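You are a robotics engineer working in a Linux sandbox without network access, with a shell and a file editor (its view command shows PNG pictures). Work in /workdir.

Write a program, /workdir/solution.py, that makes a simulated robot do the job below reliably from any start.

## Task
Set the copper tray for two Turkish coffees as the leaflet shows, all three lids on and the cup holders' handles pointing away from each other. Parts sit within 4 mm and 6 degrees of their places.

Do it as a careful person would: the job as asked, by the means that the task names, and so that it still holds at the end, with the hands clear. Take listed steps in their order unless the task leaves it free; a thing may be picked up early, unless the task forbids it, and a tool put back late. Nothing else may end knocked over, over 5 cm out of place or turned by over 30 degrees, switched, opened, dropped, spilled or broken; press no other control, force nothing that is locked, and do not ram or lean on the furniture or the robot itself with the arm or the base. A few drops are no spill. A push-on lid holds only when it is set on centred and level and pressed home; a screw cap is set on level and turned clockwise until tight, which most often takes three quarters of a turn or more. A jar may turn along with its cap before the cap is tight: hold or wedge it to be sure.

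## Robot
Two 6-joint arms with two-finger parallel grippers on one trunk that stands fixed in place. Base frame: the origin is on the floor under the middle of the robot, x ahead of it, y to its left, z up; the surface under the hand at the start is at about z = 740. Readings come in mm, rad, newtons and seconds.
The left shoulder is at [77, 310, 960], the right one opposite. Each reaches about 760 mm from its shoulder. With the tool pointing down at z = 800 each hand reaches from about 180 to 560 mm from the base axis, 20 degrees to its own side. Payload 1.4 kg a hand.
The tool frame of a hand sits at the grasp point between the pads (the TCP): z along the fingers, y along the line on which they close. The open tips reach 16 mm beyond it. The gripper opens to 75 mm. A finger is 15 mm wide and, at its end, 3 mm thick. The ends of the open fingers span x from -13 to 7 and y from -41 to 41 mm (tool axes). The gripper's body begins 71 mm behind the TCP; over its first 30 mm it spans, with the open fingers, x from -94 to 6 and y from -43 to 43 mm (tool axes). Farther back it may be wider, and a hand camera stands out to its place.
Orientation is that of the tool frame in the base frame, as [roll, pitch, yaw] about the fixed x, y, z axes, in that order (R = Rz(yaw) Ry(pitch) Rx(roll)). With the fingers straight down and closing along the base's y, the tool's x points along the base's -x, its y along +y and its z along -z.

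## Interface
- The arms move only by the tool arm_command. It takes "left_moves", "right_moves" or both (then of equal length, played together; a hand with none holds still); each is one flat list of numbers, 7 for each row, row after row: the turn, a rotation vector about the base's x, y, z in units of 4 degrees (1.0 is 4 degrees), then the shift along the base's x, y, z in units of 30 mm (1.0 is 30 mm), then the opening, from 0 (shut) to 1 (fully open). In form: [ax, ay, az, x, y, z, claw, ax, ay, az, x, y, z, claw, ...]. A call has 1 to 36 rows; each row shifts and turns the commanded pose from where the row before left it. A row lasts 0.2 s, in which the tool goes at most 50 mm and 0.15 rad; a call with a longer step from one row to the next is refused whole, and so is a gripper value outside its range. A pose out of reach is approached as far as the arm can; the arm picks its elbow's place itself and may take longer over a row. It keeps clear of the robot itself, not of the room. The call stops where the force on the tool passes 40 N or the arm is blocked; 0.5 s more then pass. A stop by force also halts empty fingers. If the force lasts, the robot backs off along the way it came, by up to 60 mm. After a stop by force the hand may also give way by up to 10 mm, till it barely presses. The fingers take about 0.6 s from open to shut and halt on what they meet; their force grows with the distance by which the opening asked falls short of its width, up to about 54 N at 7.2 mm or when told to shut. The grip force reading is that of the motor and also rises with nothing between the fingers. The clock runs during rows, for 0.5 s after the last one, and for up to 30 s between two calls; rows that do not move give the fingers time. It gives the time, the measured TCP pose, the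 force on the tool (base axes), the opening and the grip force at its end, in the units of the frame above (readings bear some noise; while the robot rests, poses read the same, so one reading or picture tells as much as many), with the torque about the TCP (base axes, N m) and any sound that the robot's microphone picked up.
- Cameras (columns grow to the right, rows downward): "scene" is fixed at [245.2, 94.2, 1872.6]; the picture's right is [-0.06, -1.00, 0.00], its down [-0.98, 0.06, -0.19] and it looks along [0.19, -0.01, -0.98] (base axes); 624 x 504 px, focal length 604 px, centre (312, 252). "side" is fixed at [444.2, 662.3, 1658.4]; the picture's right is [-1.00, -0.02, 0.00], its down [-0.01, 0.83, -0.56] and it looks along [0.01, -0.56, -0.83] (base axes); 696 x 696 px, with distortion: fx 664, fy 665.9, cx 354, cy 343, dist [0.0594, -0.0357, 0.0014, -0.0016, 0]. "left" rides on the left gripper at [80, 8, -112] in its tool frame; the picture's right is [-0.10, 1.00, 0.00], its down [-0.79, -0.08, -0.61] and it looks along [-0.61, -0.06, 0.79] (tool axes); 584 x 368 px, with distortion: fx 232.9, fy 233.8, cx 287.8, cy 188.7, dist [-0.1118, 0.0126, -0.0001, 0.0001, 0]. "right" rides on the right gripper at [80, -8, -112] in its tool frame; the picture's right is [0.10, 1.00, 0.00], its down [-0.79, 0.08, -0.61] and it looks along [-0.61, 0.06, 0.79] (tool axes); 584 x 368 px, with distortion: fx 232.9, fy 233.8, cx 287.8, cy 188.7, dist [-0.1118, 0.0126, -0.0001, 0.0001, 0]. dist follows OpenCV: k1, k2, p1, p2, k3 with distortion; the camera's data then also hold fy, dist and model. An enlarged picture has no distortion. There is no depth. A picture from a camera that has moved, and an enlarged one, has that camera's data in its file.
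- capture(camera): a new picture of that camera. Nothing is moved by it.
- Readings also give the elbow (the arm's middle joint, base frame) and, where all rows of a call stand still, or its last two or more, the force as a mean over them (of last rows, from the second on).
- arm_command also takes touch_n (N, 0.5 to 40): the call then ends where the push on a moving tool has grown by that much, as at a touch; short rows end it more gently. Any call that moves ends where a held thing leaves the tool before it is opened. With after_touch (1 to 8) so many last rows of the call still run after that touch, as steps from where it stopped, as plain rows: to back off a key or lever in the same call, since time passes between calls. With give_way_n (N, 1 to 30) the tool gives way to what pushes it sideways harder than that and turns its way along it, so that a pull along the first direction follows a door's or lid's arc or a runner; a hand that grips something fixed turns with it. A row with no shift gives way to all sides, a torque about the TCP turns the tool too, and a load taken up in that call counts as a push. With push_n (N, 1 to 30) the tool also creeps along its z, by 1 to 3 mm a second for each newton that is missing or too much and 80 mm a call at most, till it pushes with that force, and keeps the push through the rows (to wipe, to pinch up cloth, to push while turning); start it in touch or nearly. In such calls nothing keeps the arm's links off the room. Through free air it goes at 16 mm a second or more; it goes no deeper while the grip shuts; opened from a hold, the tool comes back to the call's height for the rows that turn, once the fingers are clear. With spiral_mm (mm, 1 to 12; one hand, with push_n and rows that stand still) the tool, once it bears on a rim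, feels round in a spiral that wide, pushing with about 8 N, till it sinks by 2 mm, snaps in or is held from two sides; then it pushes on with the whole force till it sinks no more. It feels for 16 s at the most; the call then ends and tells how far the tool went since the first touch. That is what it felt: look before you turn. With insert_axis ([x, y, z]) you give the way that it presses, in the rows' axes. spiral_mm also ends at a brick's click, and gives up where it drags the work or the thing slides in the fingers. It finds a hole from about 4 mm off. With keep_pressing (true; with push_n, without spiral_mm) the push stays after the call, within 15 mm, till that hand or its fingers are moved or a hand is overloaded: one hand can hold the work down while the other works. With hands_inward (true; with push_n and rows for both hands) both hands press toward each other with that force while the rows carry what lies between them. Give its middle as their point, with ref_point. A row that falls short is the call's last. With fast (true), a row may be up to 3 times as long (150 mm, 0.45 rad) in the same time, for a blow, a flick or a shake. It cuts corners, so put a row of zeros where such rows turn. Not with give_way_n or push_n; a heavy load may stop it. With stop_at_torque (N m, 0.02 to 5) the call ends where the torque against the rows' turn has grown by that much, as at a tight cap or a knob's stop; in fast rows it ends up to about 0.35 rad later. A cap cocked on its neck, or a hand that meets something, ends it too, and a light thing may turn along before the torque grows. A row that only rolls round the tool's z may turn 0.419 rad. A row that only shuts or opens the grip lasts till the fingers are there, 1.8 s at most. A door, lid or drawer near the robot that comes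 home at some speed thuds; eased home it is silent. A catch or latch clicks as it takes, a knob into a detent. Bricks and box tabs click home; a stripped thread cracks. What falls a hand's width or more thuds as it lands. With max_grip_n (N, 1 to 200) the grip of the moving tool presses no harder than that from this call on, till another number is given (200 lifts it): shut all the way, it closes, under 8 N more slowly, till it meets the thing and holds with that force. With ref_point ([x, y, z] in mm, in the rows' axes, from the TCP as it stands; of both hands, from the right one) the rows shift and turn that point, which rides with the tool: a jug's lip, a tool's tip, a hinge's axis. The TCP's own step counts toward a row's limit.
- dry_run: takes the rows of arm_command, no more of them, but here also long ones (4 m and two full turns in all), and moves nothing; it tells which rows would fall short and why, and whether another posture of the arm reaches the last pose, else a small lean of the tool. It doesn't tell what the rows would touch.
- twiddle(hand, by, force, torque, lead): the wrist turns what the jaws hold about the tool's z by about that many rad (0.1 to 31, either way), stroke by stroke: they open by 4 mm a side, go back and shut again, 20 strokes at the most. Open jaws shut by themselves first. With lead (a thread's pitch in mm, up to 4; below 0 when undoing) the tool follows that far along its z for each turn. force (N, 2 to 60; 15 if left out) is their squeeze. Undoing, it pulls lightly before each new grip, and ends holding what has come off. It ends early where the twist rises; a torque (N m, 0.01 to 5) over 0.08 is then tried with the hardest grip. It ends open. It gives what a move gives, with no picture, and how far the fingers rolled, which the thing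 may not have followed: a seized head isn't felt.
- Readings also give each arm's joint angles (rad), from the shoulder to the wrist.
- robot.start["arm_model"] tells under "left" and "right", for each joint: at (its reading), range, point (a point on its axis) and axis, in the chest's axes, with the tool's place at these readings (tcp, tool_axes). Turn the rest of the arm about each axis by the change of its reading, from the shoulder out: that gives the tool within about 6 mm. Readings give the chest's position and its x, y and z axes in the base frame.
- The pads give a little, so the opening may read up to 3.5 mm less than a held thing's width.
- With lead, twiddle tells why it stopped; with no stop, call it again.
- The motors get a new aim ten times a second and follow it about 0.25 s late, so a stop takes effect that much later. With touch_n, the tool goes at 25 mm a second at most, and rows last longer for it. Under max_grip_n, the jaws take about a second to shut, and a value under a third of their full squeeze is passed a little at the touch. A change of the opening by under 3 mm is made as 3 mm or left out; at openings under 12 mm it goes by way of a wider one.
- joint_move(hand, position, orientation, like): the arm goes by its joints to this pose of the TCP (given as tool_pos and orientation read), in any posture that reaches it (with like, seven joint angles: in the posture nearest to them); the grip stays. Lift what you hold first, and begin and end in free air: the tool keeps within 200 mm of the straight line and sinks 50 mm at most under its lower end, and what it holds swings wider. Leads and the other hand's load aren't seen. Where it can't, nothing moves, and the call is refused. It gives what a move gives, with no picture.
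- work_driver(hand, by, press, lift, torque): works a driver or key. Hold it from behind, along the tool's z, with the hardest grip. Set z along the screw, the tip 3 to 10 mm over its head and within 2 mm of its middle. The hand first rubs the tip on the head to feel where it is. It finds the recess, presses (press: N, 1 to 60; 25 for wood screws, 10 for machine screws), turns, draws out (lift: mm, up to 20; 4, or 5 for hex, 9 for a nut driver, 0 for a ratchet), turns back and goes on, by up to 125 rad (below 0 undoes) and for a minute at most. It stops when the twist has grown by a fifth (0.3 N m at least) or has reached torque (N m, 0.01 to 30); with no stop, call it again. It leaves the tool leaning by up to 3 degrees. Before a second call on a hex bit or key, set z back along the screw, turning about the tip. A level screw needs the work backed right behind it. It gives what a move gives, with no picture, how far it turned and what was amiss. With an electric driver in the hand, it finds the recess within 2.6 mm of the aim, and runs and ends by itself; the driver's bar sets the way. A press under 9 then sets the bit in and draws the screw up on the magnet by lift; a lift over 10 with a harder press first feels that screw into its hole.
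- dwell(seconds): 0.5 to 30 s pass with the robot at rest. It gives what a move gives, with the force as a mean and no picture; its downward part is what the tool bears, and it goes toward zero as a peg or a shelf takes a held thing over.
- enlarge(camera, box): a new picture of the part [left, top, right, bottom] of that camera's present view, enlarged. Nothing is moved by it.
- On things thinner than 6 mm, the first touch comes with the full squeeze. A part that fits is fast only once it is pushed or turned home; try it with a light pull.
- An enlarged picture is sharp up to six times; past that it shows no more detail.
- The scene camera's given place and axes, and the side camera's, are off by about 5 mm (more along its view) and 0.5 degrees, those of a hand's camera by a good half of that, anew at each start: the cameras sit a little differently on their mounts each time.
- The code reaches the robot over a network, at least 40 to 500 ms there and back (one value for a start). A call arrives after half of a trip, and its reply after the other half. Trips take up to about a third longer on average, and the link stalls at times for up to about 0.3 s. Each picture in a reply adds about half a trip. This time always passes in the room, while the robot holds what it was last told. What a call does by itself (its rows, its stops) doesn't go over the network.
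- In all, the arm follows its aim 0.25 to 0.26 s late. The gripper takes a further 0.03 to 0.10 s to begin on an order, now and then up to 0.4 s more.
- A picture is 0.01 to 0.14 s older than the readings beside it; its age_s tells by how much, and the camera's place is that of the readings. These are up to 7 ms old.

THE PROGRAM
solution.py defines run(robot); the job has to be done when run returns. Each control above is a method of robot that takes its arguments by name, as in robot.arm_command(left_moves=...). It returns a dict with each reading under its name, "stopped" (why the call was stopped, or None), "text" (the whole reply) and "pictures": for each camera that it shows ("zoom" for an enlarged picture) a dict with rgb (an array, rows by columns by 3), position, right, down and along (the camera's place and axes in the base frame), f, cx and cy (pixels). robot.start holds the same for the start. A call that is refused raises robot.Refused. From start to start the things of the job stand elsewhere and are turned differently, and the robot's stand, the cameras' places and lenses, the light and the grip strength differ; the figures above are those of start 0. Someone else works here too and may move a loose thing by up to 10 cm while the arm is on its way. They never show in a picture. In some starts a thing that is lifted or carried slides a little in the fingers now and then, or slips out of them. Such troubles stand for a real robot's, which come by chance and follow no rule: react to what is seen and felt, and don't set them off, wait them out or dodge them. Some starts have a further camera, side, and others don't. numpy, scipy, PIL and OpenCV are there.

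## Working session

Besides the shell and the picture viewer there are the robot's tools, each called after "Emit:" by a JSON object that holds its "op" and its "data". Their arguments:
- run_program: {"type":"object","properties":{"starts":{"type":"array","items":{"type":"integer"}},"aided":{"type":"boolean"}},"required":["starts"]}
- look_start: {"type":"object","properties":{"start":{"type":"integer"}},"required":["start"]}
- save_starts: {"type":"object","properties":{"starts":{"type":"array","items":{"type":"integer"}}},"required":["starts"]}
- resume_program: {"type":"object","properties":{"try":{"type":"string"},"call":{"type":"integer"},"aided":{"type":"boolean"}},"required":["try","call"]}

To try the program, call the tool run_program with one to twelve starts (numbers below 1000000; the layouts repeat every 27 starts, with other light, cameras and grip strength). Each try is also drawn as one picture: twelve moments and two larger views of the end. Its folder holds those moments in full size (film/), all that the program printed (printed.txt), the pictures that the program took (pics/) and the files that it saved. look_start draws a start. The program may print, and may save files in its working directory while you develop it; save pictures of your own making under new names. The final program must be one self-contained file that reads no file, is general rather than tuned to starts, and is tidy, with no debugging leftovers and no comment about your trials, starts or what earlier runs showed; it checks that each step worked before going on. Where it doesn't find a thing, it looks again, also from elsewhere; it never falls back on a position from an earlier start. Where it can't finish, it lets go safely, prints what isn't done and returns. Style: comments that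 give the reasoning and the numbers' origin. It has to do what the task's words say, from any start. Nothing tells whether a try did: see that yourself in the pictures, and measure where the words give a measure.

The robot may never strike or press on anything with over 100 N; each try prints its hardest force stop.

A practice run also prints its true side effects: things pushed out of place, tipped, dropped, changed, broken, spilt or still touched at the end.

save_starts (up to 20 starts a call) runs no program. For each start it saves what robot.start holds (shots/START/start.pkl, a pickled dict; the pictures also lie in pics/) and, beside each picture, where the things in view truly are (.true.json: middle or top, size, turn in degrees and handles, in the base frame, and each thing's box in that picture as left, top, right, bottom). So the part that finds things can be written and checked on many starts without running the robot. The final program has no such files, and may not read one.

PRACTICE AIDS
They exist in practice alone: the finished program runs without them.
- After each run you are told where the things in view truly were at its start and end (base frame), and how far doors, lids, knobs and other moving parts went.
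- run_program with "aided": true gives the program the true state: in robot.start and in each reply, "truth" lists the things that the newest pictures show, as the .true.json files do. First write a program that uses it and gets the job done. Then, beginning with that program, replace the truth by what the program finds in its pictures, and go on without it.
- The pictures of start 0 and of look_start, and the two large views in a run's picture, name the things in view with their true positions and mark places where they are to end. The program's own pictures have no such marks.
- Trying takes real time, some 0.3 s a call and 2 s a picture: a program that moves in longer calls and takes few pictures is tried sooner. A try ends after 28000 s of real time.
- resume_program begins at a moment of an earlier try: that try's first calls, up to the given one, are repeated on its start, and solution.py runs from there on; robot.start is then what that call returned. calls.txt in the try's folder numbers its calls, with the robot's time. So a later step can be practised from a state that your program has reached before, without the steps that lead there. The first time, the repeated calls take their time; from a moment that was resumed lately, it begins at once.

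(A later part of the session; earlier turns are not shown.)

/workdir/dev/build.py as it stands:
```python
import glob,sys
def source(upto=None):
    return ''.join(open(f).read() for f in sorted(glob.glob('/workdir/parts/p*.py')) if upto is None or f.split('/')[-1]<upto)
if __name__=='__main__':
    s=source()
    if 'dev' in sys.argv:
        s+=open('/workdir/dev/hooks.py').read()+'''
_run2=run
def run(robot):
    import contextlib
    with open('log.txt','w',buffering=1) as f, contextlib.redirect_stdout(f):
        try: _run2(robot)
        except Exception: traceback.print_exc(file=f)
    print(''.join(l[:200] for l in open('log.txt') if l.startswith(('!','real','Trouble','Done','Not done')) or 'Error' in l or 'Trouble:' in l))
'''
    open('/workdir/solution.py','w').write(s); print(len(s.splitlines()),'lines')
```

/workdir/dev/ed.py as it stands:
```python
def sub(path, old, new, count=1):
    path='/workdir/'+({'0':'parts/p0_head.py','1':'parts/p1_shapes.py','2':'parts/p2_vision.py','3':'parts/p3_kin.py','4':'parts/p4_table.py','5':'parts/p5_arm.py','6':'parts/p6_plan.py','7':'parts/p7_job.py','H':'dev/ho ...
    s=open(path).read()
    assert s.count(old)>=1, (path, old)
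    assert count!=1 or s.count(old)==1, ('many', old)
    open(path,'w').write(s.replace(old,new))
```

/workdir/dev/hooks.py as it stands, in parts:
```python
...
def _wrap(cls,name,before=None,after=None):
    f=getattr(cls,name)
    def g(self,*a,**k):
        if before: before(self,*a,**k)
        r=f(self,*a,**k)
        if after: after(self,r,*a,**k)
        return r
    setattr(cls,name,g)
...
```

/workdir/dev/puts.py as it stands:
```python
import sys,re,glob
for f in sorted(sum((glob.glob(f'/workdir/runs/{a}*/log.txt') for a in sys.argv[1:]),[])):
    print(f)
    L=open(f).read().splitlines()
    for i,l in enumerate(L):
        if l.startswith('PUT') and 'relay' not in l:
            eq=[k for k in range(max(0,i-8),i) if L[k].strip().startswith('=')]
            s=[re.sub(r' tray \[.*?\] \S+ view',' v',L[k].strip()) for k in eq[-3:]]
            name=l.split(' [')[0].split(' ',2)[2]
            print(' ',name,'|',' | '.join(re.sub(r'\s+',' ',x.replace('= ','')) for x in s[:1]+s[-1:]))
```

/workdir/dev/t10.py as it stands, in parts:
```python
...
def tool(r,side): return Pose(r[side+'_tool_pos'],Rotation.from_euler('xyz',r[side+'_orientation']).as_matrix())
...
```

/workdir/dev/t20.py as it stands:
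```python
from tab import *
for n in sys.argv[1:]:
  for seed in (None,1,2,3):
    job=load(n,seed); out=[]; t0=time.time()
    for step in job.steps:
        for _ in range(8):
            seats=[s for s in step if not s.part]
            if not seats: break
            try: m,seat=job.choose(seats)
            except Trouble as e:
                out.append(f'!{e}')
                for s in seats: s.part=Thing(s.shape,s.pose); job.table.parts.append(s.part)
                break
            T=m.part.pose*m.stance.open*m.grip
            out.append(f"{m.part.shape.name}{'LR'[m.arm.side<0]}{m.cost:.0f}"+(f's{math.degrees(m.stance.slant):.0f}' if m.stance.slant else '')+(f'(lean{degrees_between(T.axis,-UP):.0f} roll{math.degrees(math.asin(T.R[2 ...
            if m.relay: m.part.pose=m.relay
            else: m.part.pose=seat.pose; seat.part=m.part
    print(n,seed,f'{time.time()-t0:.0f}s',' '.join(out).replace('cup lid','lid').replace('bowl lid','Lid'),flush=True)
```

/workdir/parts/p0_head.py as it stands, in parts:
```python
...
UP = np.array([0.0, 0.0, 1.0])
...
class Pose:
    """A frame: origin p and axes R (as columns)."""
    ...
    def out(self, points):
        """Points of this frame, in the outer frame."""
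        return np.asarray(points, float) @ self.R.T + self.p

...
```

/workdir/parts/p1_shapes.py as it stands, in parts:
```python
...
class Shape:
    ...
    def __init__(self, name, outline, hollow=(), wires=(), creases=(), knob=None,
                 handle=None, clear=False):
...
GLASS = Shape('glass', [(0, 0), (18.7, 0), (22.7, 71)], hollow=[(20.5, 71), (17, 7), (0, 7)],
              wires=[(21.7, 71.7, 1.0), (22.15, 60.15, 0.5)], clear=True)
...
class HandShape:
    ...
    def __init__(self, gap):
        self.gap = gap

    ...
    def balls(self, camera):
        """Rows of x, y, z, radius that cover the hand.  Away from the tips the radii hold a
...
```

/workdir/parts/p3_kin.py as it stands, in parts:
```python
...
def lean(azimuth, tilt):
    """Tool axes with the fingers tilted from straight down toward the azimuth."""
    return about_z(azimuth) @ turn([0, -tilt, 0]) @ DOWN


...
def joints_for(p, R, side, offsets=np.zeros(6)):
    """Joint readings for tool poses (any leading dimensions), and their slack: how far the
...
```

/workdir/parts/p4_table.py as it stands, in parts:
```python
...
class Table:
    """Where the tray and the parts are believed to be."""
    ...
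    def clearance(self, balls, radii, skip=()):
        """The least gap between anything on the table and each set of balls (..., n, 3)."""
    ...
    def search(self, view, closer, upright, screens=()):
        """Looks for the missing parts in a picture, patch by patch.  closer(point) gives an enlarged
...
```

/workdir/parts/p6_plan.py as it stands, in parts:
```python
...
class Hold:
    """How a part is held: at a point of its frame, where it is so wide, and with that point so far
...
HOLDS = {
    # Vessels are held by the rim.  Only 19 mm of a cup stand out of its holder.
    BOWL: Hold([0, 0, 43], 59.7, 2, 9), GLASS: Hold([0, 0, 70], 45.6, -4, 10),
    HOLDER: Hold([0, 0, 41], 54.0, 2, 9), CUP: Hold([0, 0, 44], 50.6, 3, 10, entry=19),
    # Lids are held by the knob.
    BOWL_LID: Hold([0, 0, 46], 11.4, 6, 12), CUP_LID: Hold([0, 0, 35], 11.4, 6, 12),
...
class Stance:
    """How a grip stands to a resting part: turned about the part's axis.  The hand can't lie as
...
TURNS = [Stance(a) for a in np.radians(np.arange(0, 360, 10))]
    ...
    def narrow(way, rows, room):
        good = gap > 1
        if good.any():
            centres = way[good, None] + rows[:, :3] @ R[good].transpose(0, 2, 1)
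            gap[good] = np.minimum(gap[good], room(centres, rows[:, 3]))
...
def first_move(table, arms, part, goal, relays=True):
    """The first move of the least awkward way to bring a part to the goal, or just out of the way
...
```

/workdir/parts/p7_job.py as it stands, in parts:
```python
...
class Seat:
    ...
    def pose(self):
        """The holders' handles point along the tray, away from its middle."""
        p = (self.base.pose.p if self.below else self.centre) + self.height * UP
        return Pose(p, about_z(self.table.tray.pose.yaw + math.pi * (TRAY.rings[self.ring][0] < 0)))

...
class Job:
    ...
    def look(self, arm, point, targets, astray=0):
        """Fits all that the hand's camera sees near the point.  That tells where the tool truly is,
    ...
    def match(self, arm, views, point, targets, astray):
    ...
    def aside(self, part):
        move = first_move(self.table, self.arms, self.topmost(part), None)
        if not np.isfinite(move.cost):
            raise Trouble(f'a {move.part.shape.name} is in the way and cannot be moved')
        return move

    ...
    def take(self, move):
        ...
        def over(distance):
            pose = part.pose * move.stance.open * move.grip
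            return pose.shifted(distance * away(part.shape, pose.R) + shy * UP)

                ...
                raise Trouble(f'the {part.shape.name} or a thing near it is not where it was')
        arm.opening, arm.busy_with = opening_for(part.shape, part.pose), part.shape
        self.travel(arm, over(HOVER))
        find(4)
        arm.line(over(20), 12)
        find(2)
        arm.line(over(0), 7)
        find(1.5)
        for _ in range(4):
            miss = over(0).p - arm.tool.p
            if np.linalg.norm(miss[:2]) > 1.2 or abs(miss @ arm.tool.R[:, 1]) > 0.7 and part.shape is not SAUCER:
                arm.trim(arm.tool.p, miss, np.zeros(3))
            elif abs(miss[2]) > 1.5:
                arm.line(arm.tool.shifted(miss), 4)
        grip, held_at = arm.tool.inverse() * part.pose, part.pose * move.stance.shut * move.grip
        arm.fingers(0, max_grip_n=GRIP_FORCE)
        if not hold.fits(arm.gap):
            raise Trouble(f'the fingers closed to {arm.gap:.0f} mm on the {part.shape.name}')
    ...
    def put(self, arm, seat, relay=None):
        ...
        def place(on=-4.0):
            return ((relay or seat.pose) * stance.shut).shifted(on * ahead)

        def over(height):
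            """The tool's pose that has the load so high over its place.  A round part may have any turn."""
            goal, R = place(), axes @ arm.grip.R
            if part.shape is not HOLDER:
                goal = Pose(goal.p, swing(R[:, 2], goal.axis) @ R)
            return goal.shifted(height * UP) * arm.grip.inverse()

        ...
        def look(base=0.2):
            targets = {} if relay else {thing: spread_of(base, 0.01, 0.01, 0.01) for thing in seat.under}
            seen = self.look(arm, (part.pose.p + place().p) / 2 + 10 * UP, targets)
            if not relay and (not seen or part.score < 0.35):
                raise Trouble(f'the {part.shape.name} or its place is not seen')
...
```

```bash
cd /workdir/dev; python - <<'EOF'
from ed import sub
sub(6,'''    def __init__(self, point, width, along, room, entry=7.0):
        self.point, self.width, self.along = np.array(point, float), width, along
        self.room, self.entry = room, entry
''','''    def __init__(self, point, width, along, room, entry=7.0, taper=0.0):
        self.point, self.width, self.along = np.array(point, float), width, along
        self.entry, self.taper = entry, taper
''')
sub(6,'''The pads give by up to
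        3.5 mm, and a vessel is up to 3 mm narrower below its rim."""
        return max(self.width - 6.5, 1.2) < gap < self.width + 3''','''The pads give by up to 3.5 mm."""
        return max(self.width - self.taper - 4.5, 1.2) < gap < self.width + 3''')
sub(6,"GLASS: Hold([0, 0, 70], 45.6, -4, 10),","GLASS: Hold([0, 0, 70], 45.6, -4, 10, taper=7),")
sub(6,"else HOLDS[shape].narrow\n","else HOLDS[shape].width + 8\n")
sub(6,'''reach only 7 mm past the axis of a lying part."""''','''reach only 6 mm past the axis of a lying part."""''')
sub(6,"HandShape.tip - 7\n","HandShape.tip - 6\n")
sub(6,'''        lower = 18 * abs(math.sin(tilt)) * (shape is GLASS)      # from the side, nearer to its middle
        grips.append(Pose(hold.point - lower * UP - lean(0, tilt) @ [-1, 0, along], lean(0, tilt)))
''','''        # From the side a glass is held lower; one that lies far off may be in reach only at its foot.
        lowers = [18 * abs(math.sin(tilt))] + [56] * (abs(tilt) > 1.6) if shape is GLASS else [0]
        grips += [Pose(hold.point - lower * UP - lean(0, tilt) @ [-1, 0, along], lean(0, tilt)) for lower in lowers]
''')
sub(6,"TURNS = [Stance(a) for a in np.radians(np.arange(0, 360, 10))]","TURNS = [Stance(a) for a in np.radians(np.arange(0, 360, 5))]")
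sub(6,"for stance in TURNS[::4]:","for stance in TURNS[::9]:")
sub(6,"range(0, len(TURNS), 3)","range(0, len(TURNS), 6)")
sub(7,"TURNS[::3]","TURNS[::6]")
sub(6,"narrow(p, balls[tips], lambda c, r: 6 * (table.clearance(c, r, [part]) + 1))","narrow(p, balls[tips], lambda c, r: (table.clearance(c, r, [part]) + 2) ** 3 / 2 + 1)")
sub(7,'''        for other in sorted(self.loose_parts, key=lambda other: np.linalg.norm(other.middle - part.middle))[1:]:
            if np.linalg.norm(other.middle - part.middle) < 130:
                return self.aside(other), None
''','''        near = sorted(self.loose_parts, key=lambda other: np.linalg.norm(other.middle - part.middle))[1:5]
        for others in [[other] for other in near] + [near]:
            if others and np.isfinite(first_move(self.table.without(others), self.arms, part, seat.pose).cost):
                return self.aside(others[0]), None
''')
sub(4,'''    def __init__(self, ground, tray):
        self.ground, self.tray, self.parts = ground, tray, []
''','''    def __init__(self, ground, tray, parts=()):
        self.ground, self.tray, self.parts = ground, tray, list(parts)

    def without(self, parts):
        return Table(self.ground, self.tray, [part for part in self.parts if part not in parts])
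''')
EOF
python t20.py 0 1 9 > /tmp/a.txt & python t20.py 15 23 26 > /tmp/b.txt; wait; cat /tmp/a.txt /tmp/b.txt | sed 's/bowlL. LidR. //'
```

```text
Traceback (most recent call last):
  File "/workdir/dev/t20.py", line 9, in <module>
    try: m,seat=job.choose(seats)
                ~~~~~~~~~~^^^^^^^
  File "/workdir/parts/p7_job.py", line 296, in choose
    moves = {(part, seat): first_move(self.table, self.arms, part, seat.pose, relays)
                           ~~~~~~~~~~^^^^^^^^^^^^^^^^^^^^^^^^^^^^^^^^^^^^^^^^^^^^^^^^
  File "/workdir/parts/p6_plan.py", line 161, in first_move
    grips, stances, hold = grips_of(part.shape, not part.lying), stances_of(part.shape), HOLDS[part.shape]
                           ~~~~~~~~^^^^^^^^^^^^^^^^^^^^^^^^^^^^
  File "/workdir/parts/p6_plan.py", line 74, in grips_of
    lowers = [18 * abs(math.sin(tilt))] + [56] * (abs(tilt) > 1.6) if shape is GLASS else [0]
                                          ~~~~~^~~~~~~~~~~~~~~~~~~
TypeError: can't multiply sequence by non-int of type 'numpy.bool'
Traceback (most recent call last):
  File "/workdir/dev/t20.py", line 9, in <module>
    try: m,seat=job.choose(seats)
                ~~~~~~~~~~^^^^^^^
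  File "/workdir/parts/p7_job.py", line 296, in choose
    moves = {(part, seat): first_move(self.table, self.arms, part, seat.pose, relays)
                           ~~~~~~~~~~^^^^^^^^^^^^^^^^^^^^^^^^^^^^^^^^^^^^^^^^^^^^^^^^
  File "/workdir/parts/p6_plan.py", line 161, in first_move
    grips, stances, hold = grips_of(part.shape, not part.lying), stances_of(part.shape), HOLDS[part.shape]
                           ~~~~~~~~^^^^^^^^^^^^^^^^^^^^^^^^^^^^
  File "/workdir/parts/p6_plan.py", line 74, in grips_of
    lowers = [18 * abs(math.sin(tilt))] + [56] * (abs(tilt) > 1.6) if shape is GLASS else [0]
                                          ~~~~~^~~~~~~~~~~~~~~~~~~
TypeError: can't multiply sequence by non-int of type 'numpy.bool'
```

```bash
cd /workdir/dev; python - <<'EOF'
from ed import sub
sub(6,"lowers = [18 * abs(math.sin(tilt))] + [56] * (abs(tilt) > 1.6) if shape is GLASS else [0]","lowers = [0] if shape is not GLASS else [18 * abs(math.sin(tilt))] if abs(tilt) < 1.6 else [18, 56]")
EOF
python t20.py 0 1 9 > /tmp/a.txt & python t20.py 15 23 26 > /tmp/b.txt; wait; cat /tmp/a.txt /tmp/b.txt | sed 's/bowlL. LidR. //'
```

```text
0 None 9s glassL2 glassR7(lean36 roll-25) saucerR4s15 saucerR5s15 holderR0 holderL0 cupL2 cupR2 lidR0 lidL1
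0 1 8s glassL2 glassR7(lean36 roll-25) saucerR4s15 saucerR5s15 holderR0 holderL0 cupR2 cupL2 lidR0 lidL1
0 2 8s glassL2 glassR7(lean36 roll-25) saucerR4s15 saucerR5s15 holderR0 holderL0 cupR2 cupL2 lidR0 lidL1
0 3 8s glassL2 glassR7(lean36 roll-25) saucerR4s15 saucerR5s15 holderR0 holderL1 cupR2 cupL2 lidR0 lidL1
1 None 11s glassL2 glassR2 saucerL4s15 saucerL5s15 holderR0 holderL14(lean28 roll-21)_> holderL4(lean36 roll17) cupR2 cupL3 lidR0 lidL1
1 1 10s glassR2 glassL2 saucerL4s15 saucerL5s15 holderR0 holderL14(lean18 roll-17)_> holderL4(lean36 roll17) cupR2 cupL3 lidR0 lidL2
1 2 11s glassL2 glassR2 saucerL4s15 saucerL5s15 holderR0 holderL15(lean18 roll-17)_> holderL4(lean36 roll17) cupR2 cupL3 lidR0 lidL2
1 3 10s glassR2 glassL2 saucerL4s15 saucerL5s15 holderR0 holderL15(lean24 roll-17)_> holderL4(lean36 roll17) cupR2 cupL3 lidR0 lidL2
9 None 11s glassL1 glassR12(lean45 roll-15)_> glassL2(lean37 roll-0) saucerL5s22 saucerL5s15 holderR0 holderL3 cupR1 cupL3 lidR1 lidL1
9 1 11s glassL2 glassR12(lean45 roll-15)_> glassL2(lean37 roll-0) saucerL5s22 saucerL6s15 holderR0 holderL4 cupR1 cupL3 lidR1 lidL1
9 2 11s glassL2 glassR13(lean45 roll-15)_> glassL2(lean37 roll-0) saucerL5s22 saucerL6s15 holderR0 holderL3 cupR2 cupL3 lidR1 lidL1
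9 3 11s glassL2 glassR13(lean45 roll-15)_> glassL2(lean37 roll-0) saucerL5s22 saucerL6s15 holderL0 holderL5 cupR2 cupL3 lidR1 lidL2
15 None 16s glassL1 glassR13(lean30 roll-20)_> glassR2(lean47 roll-5) saucerL4s8 saucerR5s15 holderR0 holderL0 cupL1 cupR1 lidL0 lidR0
15 1 16s glassL1 glassR13(lean30 roll-20)_> glassR2(lean37 roll-0) saucerL4s8 saucerR5s15 holderR0 holderL0 cupR1 cupL1 lidR0 lidL0
15 2 15s glassL1 glassR13(lean30 roll-20)_> glassR2(lean47 roll-5) saucerL4s8 saucerR5s15 holderR0 holderL0 cupR1 cupL1 lidR0 lidL0
15 3 14s glassL1 glassR13(lean30 roll-20)_> glassR2(lean37 roll-0) saucerL4s8 saucerR5s15 holderR0 holderL0 cupR1 cupL1 lidR0 lidL0
23 None 15s glassL1 glassR11(lean26 roll-25)_> glassR2(lean37 roll-0) saucerR4s15 saucerL5s22 holderR0 holderL0 cupL1 cupR4 lidL0 lidR0
23 1 13s glassL1 glassR11(lean46 roll-30) saucerR4s15 saucerL5s22 holderR0 holderL0 cupL1 cupR4 lidL0 lidR0
23 2 13s glassL1 glassR11(lean30 roll-30)_> glassR2(lean37 roll-0) saucerR4s15 saucerL5s22 holderR0 holderL0 cupL1 cupR4 lidL0 lidR0
23 3 14s glassL1 glassR11(lean30 roll-30)_> glassR2(lean37 roll-0) saucerR4s15 saucerL5s22 holderL0 holderR0 cupL1 cupR4 lidL0 lidR0
26 None 12s glassL1 glassR11(lean24 roll20)_> glassR2(lean37 roll-0) saucerL4s15 saucerL5s15 holderL1 holderR2 cupR1 cupL4 lidL1 lidR2
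26 1 12s glassL1 glassR11(lean24 roll20)_> glassR2(lean37 roll-0) saucerL4s15 saucerL5s15 holderL1 holderR2 cupL2 cupR3 lidL1 lidR2
26 2 13s glassL1 glassR11(lean24 roll20)_> glassR2(lean37 roll-0) saucerL4s15 saucerL5s15 holderL1 holderR2 cupR1 cupL4 lidL1 lidR2
26 3 12s glassL2 glassR11(lean30 roll20)_> glassR2(lean37 roll-0) saucerL4s15 saucerL5s15 holderL1 holderR2 cupL2 cupR3 lidL1 lidR2
```

```bash
cd /workdir; grep -E "SEEK|UNSEAT|REJECT" runs/027*/log.txt | cut -c1-170; grep -B6 -A12 "SEEK glass True 0.36" runs/027_start0/log.txt | cut -c1-260; python dev/puts.py 027_start19 027_start22 | cut -c1-260
```

```text
runs/027_start0/log.txt:SEEK glass True 0.36->0.53 [12.4  1.3 -1.1] [  1.5 -12.7  -0.2]
runs/027_start0/log.txt:SEEK glass True 0.52->0.64 [ -1.2  -0.1 -10.1] [ 0.3 -0.9  0. ]
runs/027_start22/log.txt:SEEK glass True 0.34->0.65 [ 1.3 -0.7 -6.1] [-1.2 -1.  -0. ]
   L25 c125 eye [-0.   0.7 -0.4] [0. 0. 0.] | glass[-0.4 -2.4  1.8][ 0.1 -0.2 -0. ] | glass:0.65/156
   L26 c128 eye [-0.5  0.6 -0.1] [0. 0. 0.] | glass[-0.5 -0.1  0.3][0.2 0.  0. ] | cup lid:0.74/31 glass:0.62/156
   L27 c131 eye [ 0.   0.4 -0.3] [-0. -0. -0.] | glass[-0.2  0.1  0. ][ 0.  -0.1 -0. ] | cup lid:0.67/52 glass:0.62/152
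   fingers 0 gap 42.5
   L28 c135 eye [-0.1 -0.1 -0.1] [-0.  0.  0.] | glass[-1.5 -0.4 -2.3][0.1 0.6 0.1] | cup lid:0.69/16 glass:0.66/123
   L29 c138 eye [ 0.1  1.1 -2.4] [ 0.5  0.4 -0.1] | glass[ 0.1 -0.5  0.4][ 0.7 -4.2  0.4] | tray:0.68/110 cup:0.73/45 bowl lid:0.70/84 glass:0.36/129
SEEK glass True 0.36->0.53 [12.4  1.3 -1.1] [  1.5 -12.7  -0.2]
   L30 c138 eye [ 0.  -0.1 -0. ] [ 0.  0. -0.] | glass[ 0. -0. -0.][-0. -0.  0.] | tray:0.68/110 cup:0.73/45 bowl lid:0.70/84 glass:0.53/133
      = glass est[-1.4 -3.  65.7] T11.5 true[-2.1 -3.4 55. ] T12 tray [455.  69.] -179.0 view [-0.8 -0.1 -0.6]
   L31 c141 eye [-0.8 -1.   0.8] [-0.1 -0.  -0.1] | glass[-0.   0.1 -0.2][-0.   0.1 -0.1] | tray:0.65/147 cup:0.77/55 bowl lid:0.66/81 glass:0.52/133
SEEK glass True 0.52->0.64 [ -1.2  -0.1 -10.1] [ 0.3 -0.9  0. ]
   L32 c141 eye [-0.2 -0.2  0. ] [-0. -0. -0.] | glass[ 0.1  0.  -0.1][ 0. -0.  0.] | tray:0.65/147 cup:0.77/55 bowl lid:0.66/81 glass:0.64/146
      = glass est[-0.1  4.  42.9] T1.7 true[ 0.1  3.5 42. ] T2 tray [455.  69.] -179.0 view [-0.7 -0.1 -0.7]
   trim [ 0.7  0.7 -6.2] [0.  0.  0.4]
   trim [-0.9  1.  -7.4] [ 0.2  0.1 -0.1]
   trim [ 2.4 -1.7 -2.8] [-0.3 -0.6 -0.1]
   L33 c147 eye [-0.4 -0.3 -0.5] [ 0.   0.1 -0.1] | glass[ 0.1  0.  -0.1][-0.5 -0.6 -0.1] | tray:0.67/154 cup:0.78/51 bowl lid:0.65/67 glass:0.64/146
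      = glass est[ 0.7 -0.2 44.3] T0.3 true[ 1.  -0.5 44. ] T0 tray [455.  69.] -179.0 view [-0.6 -0.1 -0.8]
   L34 c150 eye [-0.  -0.3  0.5] [ 0.  0. -0.] | glass[0.1 0.  0.1][-0.  -0.2 -0. ] | tray:0.66/154 cup:0.77/47 bowl lid:0.64/70 glass:0.65/146
/workdir/runs/027_start19/log.txt
  bowl ok | bowl est[ 0.9 -1.1 25.6] T0.2 true[ 0.2 -1.5 26. ] T0 v [ 0.8 -0. -0.6] | bowl est[ 0.5 -1.3 25.9] T0.0 true[ 0.2 -1.5 26. ] T0 v [ 0.7 -0. -0.7]
  bowl lid ok | bowl est[ 0.8 -0.9 26. ] T0.0 true[ 1.1 -0.4 26. ] T0 ; bowl lid est[ 0.6 -0.5 71.6] T0.3 true[ 0.9 0.6 70. ] T0 v [ 0.4 0.7 -0.6] | bowl lid est[ 1.4 0.1 70.7] T0.0 true[ 1.1 -0.4 70. ] T0 v [ 0.4 0.7 -0.6]
  glass ok | glass est[-0.3 0.9 40.2] T0.3 true[-0. 1.3 40. ] T0 v [ 0.8 0.2 -0.5] | glass est[-0.7 0.2 40.2] T0.0 true[-0. 1.3 40. ] T0 v [ 0.8 0.2 -0.6]
  glass ok | glass est[ 1.6 0.3 40.3] T0.3 true[ 2. -1.7 40. ] T1 v [ 0.7 0.6 -0.4] | glass est[ 1.3 -0.6 40.2] T0.0 true[ 2. -1.7 40. ] T0 v [ 0.7 0.6 -0.5]
  saucer ok | saucer est[ 4.9 -1.8 16.5] T13.6 true[ 4.3 -0.4 18. ] T15 v [ 0.6 -0.6 -0.5] | saucer est[ 0.9 -0.2 11.6] T0.0 true[ 1.2 0.1 12. ] T0 v [ 0.7 -0.5 -0.5]
  saucer ok | saucer est[-3.1 2.7 20.3] T21.8 true[-2.9 2.1 20. ] T22 v [-0.1 0.9 -0.5] | saucer est[-0.3 -0.4 11.7] T0.0 true[-1.6 0.3 12. ] T0 v [-0.2 0.8 -0.5]
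  holder ok | saucer est[-0.9 -0.1 11.7] T0.0 true[-0.6 0.4 12. ] T0 ; holder est[-0.4 -0. 27.9] T0.4 true[-0.4 2.1 29. ] T1 v [ 0.3 -0.3 -0.9] | holder est[-1.1 0.2 29.2] T0.0 true[-1.3 1. 29. ] T0 v [ 0.3 -0.3 -0.9]
  holder ok | saucer est[ 1.5 0.4 11.7] T0.0 true[ 1.2 0.1 12. ] T0 ; holder est[ 1.6 0.3 29. ] T0.7 true[ 0.7 0.6 29. ] T1 v [ 0.8 0.1 -0.6] | holder est[ 0.6 -0.1 29.1] T0.0 true[ 0.8 -0.4 29. ] T0 v [ 0.8 0.1 -0.6]
  cup ok | holder est[-1.2 0.1 29.1] T0.0 true[-1.3 1. 29. ] T0 ; cup est[-0.4 0.2 44.8] T0.4 true[-0.8 1.4 46. ] T1 ; saucer est[-0.9 -0.1 11.7] T0.0 true[-0.6 0.4 12. ] T0 v [ 0.1 -0.5 -0.9] | cup est[-1.7 -0.3 44.4] T0.0 true[-1.7 1.3 44. ] T0 v [ 0.1 -0.4 
  cup ok | holder est[ 0.6 1.9 29.2] T0.0 true[ 1.6 1.7 29. ] T0 ; saucer est[ 0.7 1.1 11.6] T0.0 true[ 1.2 0.1 12. ] T0 ; cup est[ 1. 3.5 45.5] T0.1 true[ 1.7 3.2 46. ] T0 v [ 0.6 0.5 -0.6] | cup est[ 1.7 2.1 44.4] T0.0 true[ 2.9 2.4 44. ] T0 v [ 0.6 0.5 -0.7
  cup lid ok | saucer est[-1.1 0.4 11.7] T0.0 true[-0.6 0.4 12. ] T0 ; cup est[-2.1 0.1 44.4] T0.0 true[-1.7 1.3 44. ] T0 ; cup lid est[-2.6 1.4 83.1] T0.5 true[-2.9 2.1 83. ] T0 ; holder est[-2. 0.7 29.1] T0.0 true[-1.3 1.2 29. ] T0 v [-0.4 0.1 -0.9] | cup li
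  cup lid ok | cup lid est[ 2.8 1.4 82. ] T0.6 true[-0.4 4. 84. ] T1 ; holder est[ 1.9 0.9 29.2] T0.0 true[ 1.7 0.9 29. ] T0 ; saucer est[ 1.3 0.5 11.6] T0.0 true[ 1.2 0.1 12. ] T0 ; cup est[ 2.3 1.7 44.4] T0.0 true[ 1.9 2.3 45. ] T2 v [ 0.7 -0.4 -0.5] | cup l
/workdir/runs/027_start22/log.txt
  bowl ok | bowl est[ 0.7 -1.4 25.3] T0.7 true[-1. -1.9 26. ] T0 v [ 0.7 0.1 -0.7] | bowl est[ 0.4 -1.3 26. ] T0.0 true[ 0. -0.9 26. ] T0 v [ 0.7 0.1 -0.7]
  bowl lid ok | bowl est[-0.1 -0.9 25.9] T0.0 true[ 0. -0.9 26. ] T0 ; bowl lid est[-0.9 -1.1 71. ] T0.3 true[-1. -1.9 70. ] T0 v [-0.2 0.8 -0.5] | bowl lid est[-0.9 -1.6 70.6] T0.0 true[-1. -1.9 70. ] T0 v [-0.2 0.8 -0.6]
  glass ok | glass est[-1. 0.4 39.9] T0.3 true[-1. 0.1 40. ] T0 v [ 0.1 0.8 -0.6] | glass est[-1. -0.3 40.1] T0.0 true[-1. 0.1 40. ] T0 v [ 0.1 0.7 -0.7]
  glass ok | glass est[ 1.1 0.3 40.4] T0.6 true[ 1. 0.1 40. ] T0 v [ 0.8 -0. -0.6] | glass est[ 1. 0.4 40.1] T0.0 true[ 1. 0.1 40. ] T0 v [ 0.8 -0.1 -0.6]
  saucer ok | saucer est[-2.5 0.9 17.3] T13.1 true[-2. 0.1 18. ] T14 v [-0.4 0.8 -0.4] | saucer est[-1.9 1.3 11.7] T0.0 true[-1. 0.1 12. ] T0 v [-0.5 0.8 -0.5]
  saucer ok | saucer est[ 4.6 5.4 19.8] T20.9 true[ 4. 4.1 20. ] T21 v [ 0.3 0.8 -0.5] | saucer est[ 1.6 1.8 11.6] T0.0 true[ 1. 0.1 12. ] T0 v [ 0.3 0.8 -0.6]
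  holder ok | saucer est[ 1.3 0.2 11.6] T0.0 true[ 1. 0.1 12. ] T0 ; holder est[ 1.7 -0.3 28.2] T0.2 true[ 0.5 -0.9 29. ] T0 v [ 0.4 0.3 -0.9] | holder est[ 1. -0.7 29.1] T0.0 true[ 0.5 -0.9 29. ] T0 v [ 0.4 0.3 -0.9]
  holder ok | saucer est[-1. 0.1 11.7] T0.0 true[-1. 0.1 12. ] T0 ; holder est[-0.6 0.5 29. ] T0.3 true[-0.5 0.9 29. ] T0 v [ 0.4 -0.3 -0.9] | holder est[-0.6 0.4 29.2] T0.0 true[-0.5 0.9 29. ] T0 v [ 0.4 -0.3 -0.9]
  cup ok | saucer est[ 1.1 0. 11.6] T0.0 true[ 1. 0.1 12. ] T0 ; cup est[ 1.9 1. 44.7] T0.5 true[ 2. 1.1 45. ] T1 ; holder est[ 1.1 -0.3 29.1] T0.0 true[ 1.5 0.1 29. ] T0 v [ 0.4 0.3 -0.9] | cup est[ 2.1 1.1 44.4] T0.0 true[ 2. 1.1 44. ] T0 v [ 0.4 0.2 -0.9]
  cup ok | holder est[-0.7 0.3 29.2] T0.0 true[-0.5 0.9 29. ] T0 ; saucer est[-0.9 0.1 11.7] T0.0 true[-1. 0.1 12. ] T0 ; cup est[-1.2 -0.1 44.8] T0.3 true[-1. 0.1 45. ] T1 v [ 0.4 -0.3 -0.9] | cup est[-0.3 -0.7 44.4] T0.0 true[-1. 0.1 44. ] T0 v [ 0.4 -0.2 -0
  cup lid ok | saucer est[-1. 0.2 11.7] T0.0 true[-1. 0.1 12. ] T0 ; cup lid est[ 0.4 -0.3 83.8] T0.3 true[ 1. 0.1 83. ] T1 ; holder est[-0.6 0.2 29.2] T0.0 true[-0.5 0.9 29. ] T0 ; cup est[-0.6 -0.5 44.4] T0.0 true[-1. 0.1 44. ] T1 v [ 0.3 -0.3 -0.9] | cup li
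  cup lid ok | cup est[ 2.4 1.2 44.4] T0.0 true[ 2. 1.1 44. ] T0 ; cup lid est[ 1.9 2.5 83.2] T0.7 true[ 2. 2.1 83. ] T1 ; saucer est[ 1.2 0.2 11.6] T0.0 true[ 1. 0.1 12. ] T0 ; holder est[ 1.4 0.4 29.1] T0.0 true[ 1.5 0.1 29. ] T0 v [ 0.4 0.3 -0.9] | cup lid 
```

```bash
cd /workdir; cat > dev/slides.py <<'EOF'
import sys,re,glob,numpy as np
for f in sorted(sum((glob.glob(f'/workdir/runs/{a}*/log.txt') for a in sys.argv[1:]),[])):
    held=None; k=0; tot=np.zeros(6); out=[]; n=0
    for l in open(f):
        if l.startswith('CHOOSE'): name=re.match(r'CHOOSE c\d+ t\d+ ([a-z ]+) \[',l).group(1)
        if 'fingers 0 gap' in l: held=name; seq=[]; gap=l.split()[-1]; n+=1
        elif 'fingers' in l and held:
            seq=np.array(seq).reshape(-1,6); 
            out.append(f"{held.replace('cup lid','lid').replace('bowl lid','Lid')}({gap}) "+'/'.join(f'{z:.0f}' for z in np.cumsum(seq[:,2])[[0,min(1,len(seq)-1),-1]])+' T'+'/'.join(f'{np.hypot(*z):.0f}' for z in np.cumsum(seq[:,3:5],axis=0)[[0,min(1,len(seq)-1)]]) if len(seq) else held+'?'); held=None
        elif held:
            m=re.search(r'(?<![a-z] )'+held+r'\[([^\]]*)\]\[([^\]]*)\]',l) if l.startswith('   L') else re.search(r'\[([^\]]*)\] \[([^\]]*)\]',l) if l.startswith('SEEK') else None
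            if m:
                v=np.array((m.group(1)+' '+m.group(2)).split(),float)
                if l.startswith('SEEK') and seq: seq[-1]=seq[-1]+v
                else: seq.append(v)
    print(f.split('/')[-2],' | '.join(out))
EOF
python dev/slides.py 026 027
```

```text
026_start2 bowl(56.4) -1/-0/-1 T1/1 | Lid(10.9) -3/-4/-3 T1/1 | glass(43.7) 1/1/1 T1/1 | glass(43.2) 1/1/1 T1/1 | saucer(2.6) -0/-1/0 T2/2 | saucer(2.6) -0/-0/-1 T1/2 | holder(51.0) 2/2/3 T0/1 | holder(51.2) 1/1/2 T2/2 | cup(48.9) -0/-0/4 T5/5 | cup(48.4) 1/2/3 T2/2 | lid(10.9) -2/-3/-1 T1/2 | lid(10.9) -2/-2/-1 T0/1 | lid(10.7) -1/-1/-1 T1/1 | cup(51.5) 2/2/8 T2/1
026_start3 bowl(57.1) -0/0/1 T1/1 | Lid(10.9) -1/-1/-1 T1/1 | glass(43.5) 0/0/0 T1/1 | glass(43.0) 3/4/2 T3/3 | saucer(3.1) 1/1/3 T3/3 | saucer(4.4) 1/1/3 T2/2 | saucer(2.7) 0/1/2 T3/3 | holder(51.7) 2/3/4 T2/3 | holder(51.2) 0/0/3 T1/1 | holder(50.8) 2/1/3 T0/0 | holder(50.6) 1/0/2 T3/3 | holder(51.4) -2/-3/-1 T1/0 | holder(51.0) -2/-2/-2 T1/1 | holder(51.2) -1/-0/2 T1/2 | cup(48.3) 3/4/4 T0/1 | cup(48.9) 2/3/4 T1/2 | lid(10.9) -1/-1/1 T1/1 | lid(10.9) 1/2/3 T1/1
026_start5 bowl(57.0) 1/1/1 T1/1 | Lid(10.6) -1/-1/-1 T2/3 | glass(44.4) 1/1/2 T1/2 | glass(43.8) 0/0/-0 T0/0 | saucer(2.6) -1/-1/0 T2/3 | saucer(3.2) -0/-0/0 T1/1 | holder(52.0) -1/-1/-2 T3/4 | holder(51.2) 0/1/2 T2/1 | holder(51.4) -1/-1/-1 T6/6 | holder(51.0) 3/3/4 T1/1 | cup(49.6) 1/2/2 T1/1 | cup(49.6) 0/0/1 T1/1 | lid(10.6) 0/0/0 T1/1 | lid(10.8) -3/-3/-2 T2/2
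026_start7 bowl(58.0) 0/1/1 T1/1 | Lid(10.7) -2/-2/-1 T1/2 | glass(44.2) 1/1/2 T2/1 | glass(42.6) 1/1/1 T1/2 | saucer(2.9) -0/-0/0 T2/2 | saucer(3.1) -0/0/-0 T4/4 | holder(51.1) 1/1/1 T1/0 | holder(51.1) 1/1/1 T1/1 | cup(49.5) 1/2/3 T1/1 | cup(49.5) 0/0/0 T0/1 | lid(10.7) -6/-6/-5 T0/1 | lid(10.7) -0/-0/0 T2/2
027_start0 bowl(57.2) -0/-0/0 T0/1 | Lid(10.8) 1/1/1 T2/1 | glass(42.5) -2/-3/-13 T1/16
027_start1 bowl(57.2) 0/0/0 T0/0 | Lid(11.0) -3/-3/-3 T5/6 | glass(43.3) 1/1/1 T0/1 | glass(42.7) 0/0/0 T0/0 | saucer(3.1) -1/-1/-1 T3/3 | saucer(3.1) -0/0/0 T2/2 | holder(51.9) -3/-3/-3 T0/0
027_start19 bowl(56.6) -0/-0/-0 T0/0 | Lid(11.0) -6/-6/-6 T1/0 | glass(42.2) 4/4/4 T1/1 | glass(42.9) -1/-1/-1 T0/1 | saucer(3.4) -0/-0/-1 T2/1 | saucer(2.3) 0/0/0 T2/2 | holder(50.9) -2/-2/-2 T0/0 | holder(51.3) -0/-0/-0 T1/0 | holder(50.9) -1/-1/-1 T1/1 | cup(48.3) 2/3/4 T1/1 | cup(49.0) 2/2/2 T0/1 | lid(10.6) 1/1/1 T0/1 | lid(11.0) -2/-2/-2 T2/1
027_start22 bowl(58.2) 3/3/3 T0/0 | Lid(11.1) -4/-4/-3 T1/1 | glass(43.2) 2/2/2 T1/1 | glass(43.5) 2/-4/-4 T0/8 | saucer(2.4) -0/0/0 T3/3 | saucer(5.4) -0/-0/-0 T2/1 | holder(52.2) 1/1/2 T0/0 | holder(51.6) 0/0/0 T0/1 | cup(48.9) -0/-0/-0 T2/2 | cup(49.5) 2/2/2 T1/1 | lid(10.8) -2/-2/-2 T1/1 | lid(11.1) -4/-4/-4 T0/1
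```

```bash
cd /workdir; grep -n -A12 "CHOOSE.*bowl lid" runs/027_start19/log.txt | tail -13 | cut -c1-200; cat dev/dumps.py | head -30; cat dev/dz.py
```

```text
34:CHOOSE c70 t123 bowl lid [ 623.4 -161.3  776.2] right cost 1.0 lean 30 bowl None
35-   L14 c73 eye [-4.9 -4.4  1.3] [-0.3  0.4  0.2] | bowl lid[ 0.4  1.7 -0. ][ 0. -0. -0.] | tray:0.68/27 cup:0.72/46 bowl lid:0.83/126 cup lid:0.31/96 glass:0.63/157
36-   L15 c76 eye [-0.4 -1.   0.9] [0.  0.1 0. ] | bowl lid[-0.1 -0.7 -0. ][ 0.  0. -0.] | tray:0.71/9 cup:0.72/37 bowl lid:0.82/117 cup lid:0.37/34 glass:0.50/157
37-   L16 c79 eye [-0.3 -0.5  0.6] [0.  0.3 0. ] | bowl lid[ 0.2 -0.7 -0. ][ 0. -0. -0.] | tray:0.59/5 cup:0.74/39 bowl lid:0.83/119 cup lid:0.69/22 glass:0.46/152
38-   trim [-2.6 -1.6 -6. ] [0. 0. 0.]
39-   trim [3.5 1.3 5.4] [0. 0. 0.]
40-   trim [1.  0.6 5.4] [0. 0. 0.]
41-   fingers 0 gap 11.0
42-   L17 c87 eye [-0.8 -1.  -0.6] [0.  0.2 0.1] | bowl lid[-0.3  0.5 -5.9][0.4 0.5 0.3] | tray:0.69/8 cup:0.79/33 cup lid:0.71/37 glass:0.48/157 bowl lid:0.87/110
43-   L18 c90 eye [ 3.7 -4.5 -1. ] [-0.7  0.  -0.1] | bowl[0.7 1.2 0. ][-0. -0. -0.] bowl lid[ 0.1  0.1 -0.2][-0.4 -0.2  0.3] | tray:0.71/193 cup:0.44/107 bowl:0.71/97 bowl lid:0.80/109
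44-      = bowl est[ 0.8 -1.3 26. ] T0.0 true[ 0.2 -1.5 26. ] T0 ; bowl lid est[  6.8  -6.  107. ] T1.5 true[  6.7  -4.7 105. ] T2 tray [477.  77.] -8.0 view [ 0.3  0.7 -0.7]
45-   L19 c93 eye [ 0.1 -1.1 -1.3] [-0.2 -0.   0. ] | bowl[0.  0.1 0. ][-0.  0. -0.] bowl lid[-0.   0.  -0.2][-0.   0.1  0. ] | tray:0.72/214 cup:0.48/101 bowl:0.76/85 bowl lid:0.85/93
46-      = bowl est[ 0.8 -1.2 26. ] T0.0 true[ 1.2 -1.4 26. ] T0 ; bowl lid est[ 0.1 -1.1 73.2] T0.4 true[ 1.1 -0.4 72. ] T1 tray [477.  77.] -8.0 view [ 0.4  0.7 -0.6]
from core import *
SH={s.name:s for s in list(PARTS)+[TRAY]}
TN={v:k for k,v in NAMES.items()}
def load(f):
    d=pickle.load(open(f,'rb'))
    d['V']=[View(dict(rgb=cv2.imdecode(v['png'],1),f=v['f'][0],fy=v['f'][1],cx=v['c'][0],cy=v['c'][1],dist=v['dist'],right=v['R'][:,0],down=v['R'][:,1],along=v['R'][:,2],position=v['p']),Pose(v['p'],v['R'])) for v in d['views']]
    d['T']=[]
    for t in d['things']:
        th=Thing(SH[t['name']],Pose(t['p'],t['R'])); th.flat=t['flat']; th.info=t; th.score=t['score']; d['T'].append(th)
    d['hand']=Thing(HandShape(d['gap']),Pose(*d['tool']))
    return d
def truth_of(d,th):
    c=[t for t in d['truth'] or [] if t['name']==TN[th.shape]]
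    if not c: return None,None
    def mid(t):
        p=np.array(t['centre'],float)
        return p-9.5*about_z(math.radians(t['yaw']))[:,0]*(th.shape is HOLDER)
    t=min(c,key=lambda t:np.linalg.norm(mid(t)-th.middle))
    return (mid(t),t) if np.linalg.norm(mid(t)-th.middle)<22 else (None,None)
from dumps import *
ims=[]
for n in sys.argv[3:]:
    d=load(glob.glob(f'/workdir/runs/{sys.argv[1]}/dump/{int(n):03d}.pkl')[0])
    c=[t for t in d['T'] if t.shape.name==sys.argv[2]]; th=min(c,key=lambda t:np.linalg.norm(t.middle-d['point']))
    v=d['V'][0].facing(th.middle,42,4.5); ims+=[v.rgb.copy(),draw(v,[th],[d['hand']]+d['T'],step=2)]
mont(ims,4 if len(ims)<=8 else 6,'/workdir/pics/a.png')
```

```bash
cd /workdir/dev; python - <<'EOF'
from ed import sub
sub(7,'''        for _ in range(4):
            miss = over(0).p - arm.tool.p''','''        for _ in range(7):
            miss = over(0).p - arm.tool.p''')
sub(7,"seen = self.look(arm, (part.pose.p + place().p) / 2 + 10 * UP, targets)","seen = self.look(arm, part.middle if relay else (part.pose.p + place().p) / 2 + 10 * UP, targets)")
open('hooks.py','a').write('''
_F=[]
def _f0(s,path,learn=True): _last['f']=(s.q.copy(),s.heading.copy(),s.sag.copy())
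def _f1(s,r,path,learn=True):
    _F.append(dict(kind='follow',side=s.side,learn=learn,q0=_last['f'][0],h0=_last['f'][1],sag=_last['f'][2],h=s.heading.copy(),path=np.array(path[-4:]),n=len(path),q=s.q.copy(),aim=joints_for(s.aim.p,s.aim.R,s.side)[0],held=s.held and s.held.shape.name,c=_calls[0])); pickle.dump(_F,open('follow.pkl','wb'))
_wrap(Arm,'follow',_f0,_f1)
def _t1(s,r,*a):
    _F.append(dict(kind='trim',side=s.side,q0=_last['f'][0],h0=_last['f'][1],sag=_last['f'][2],h=s.heading.copy(),q=s.q.copy(),aim=joints_for(s.aim.p,s.aim.R,s.side)[0],held=s.held and s.held.shape.name,c=_calls[0]))
_wrap(Arm,'trim',lambda s,*a:_f0(s,0),_t1)
''')
EOF
cd ..; python dev/build.py dev; rm -rf runs/028_*
```

```text
2090 lines
```

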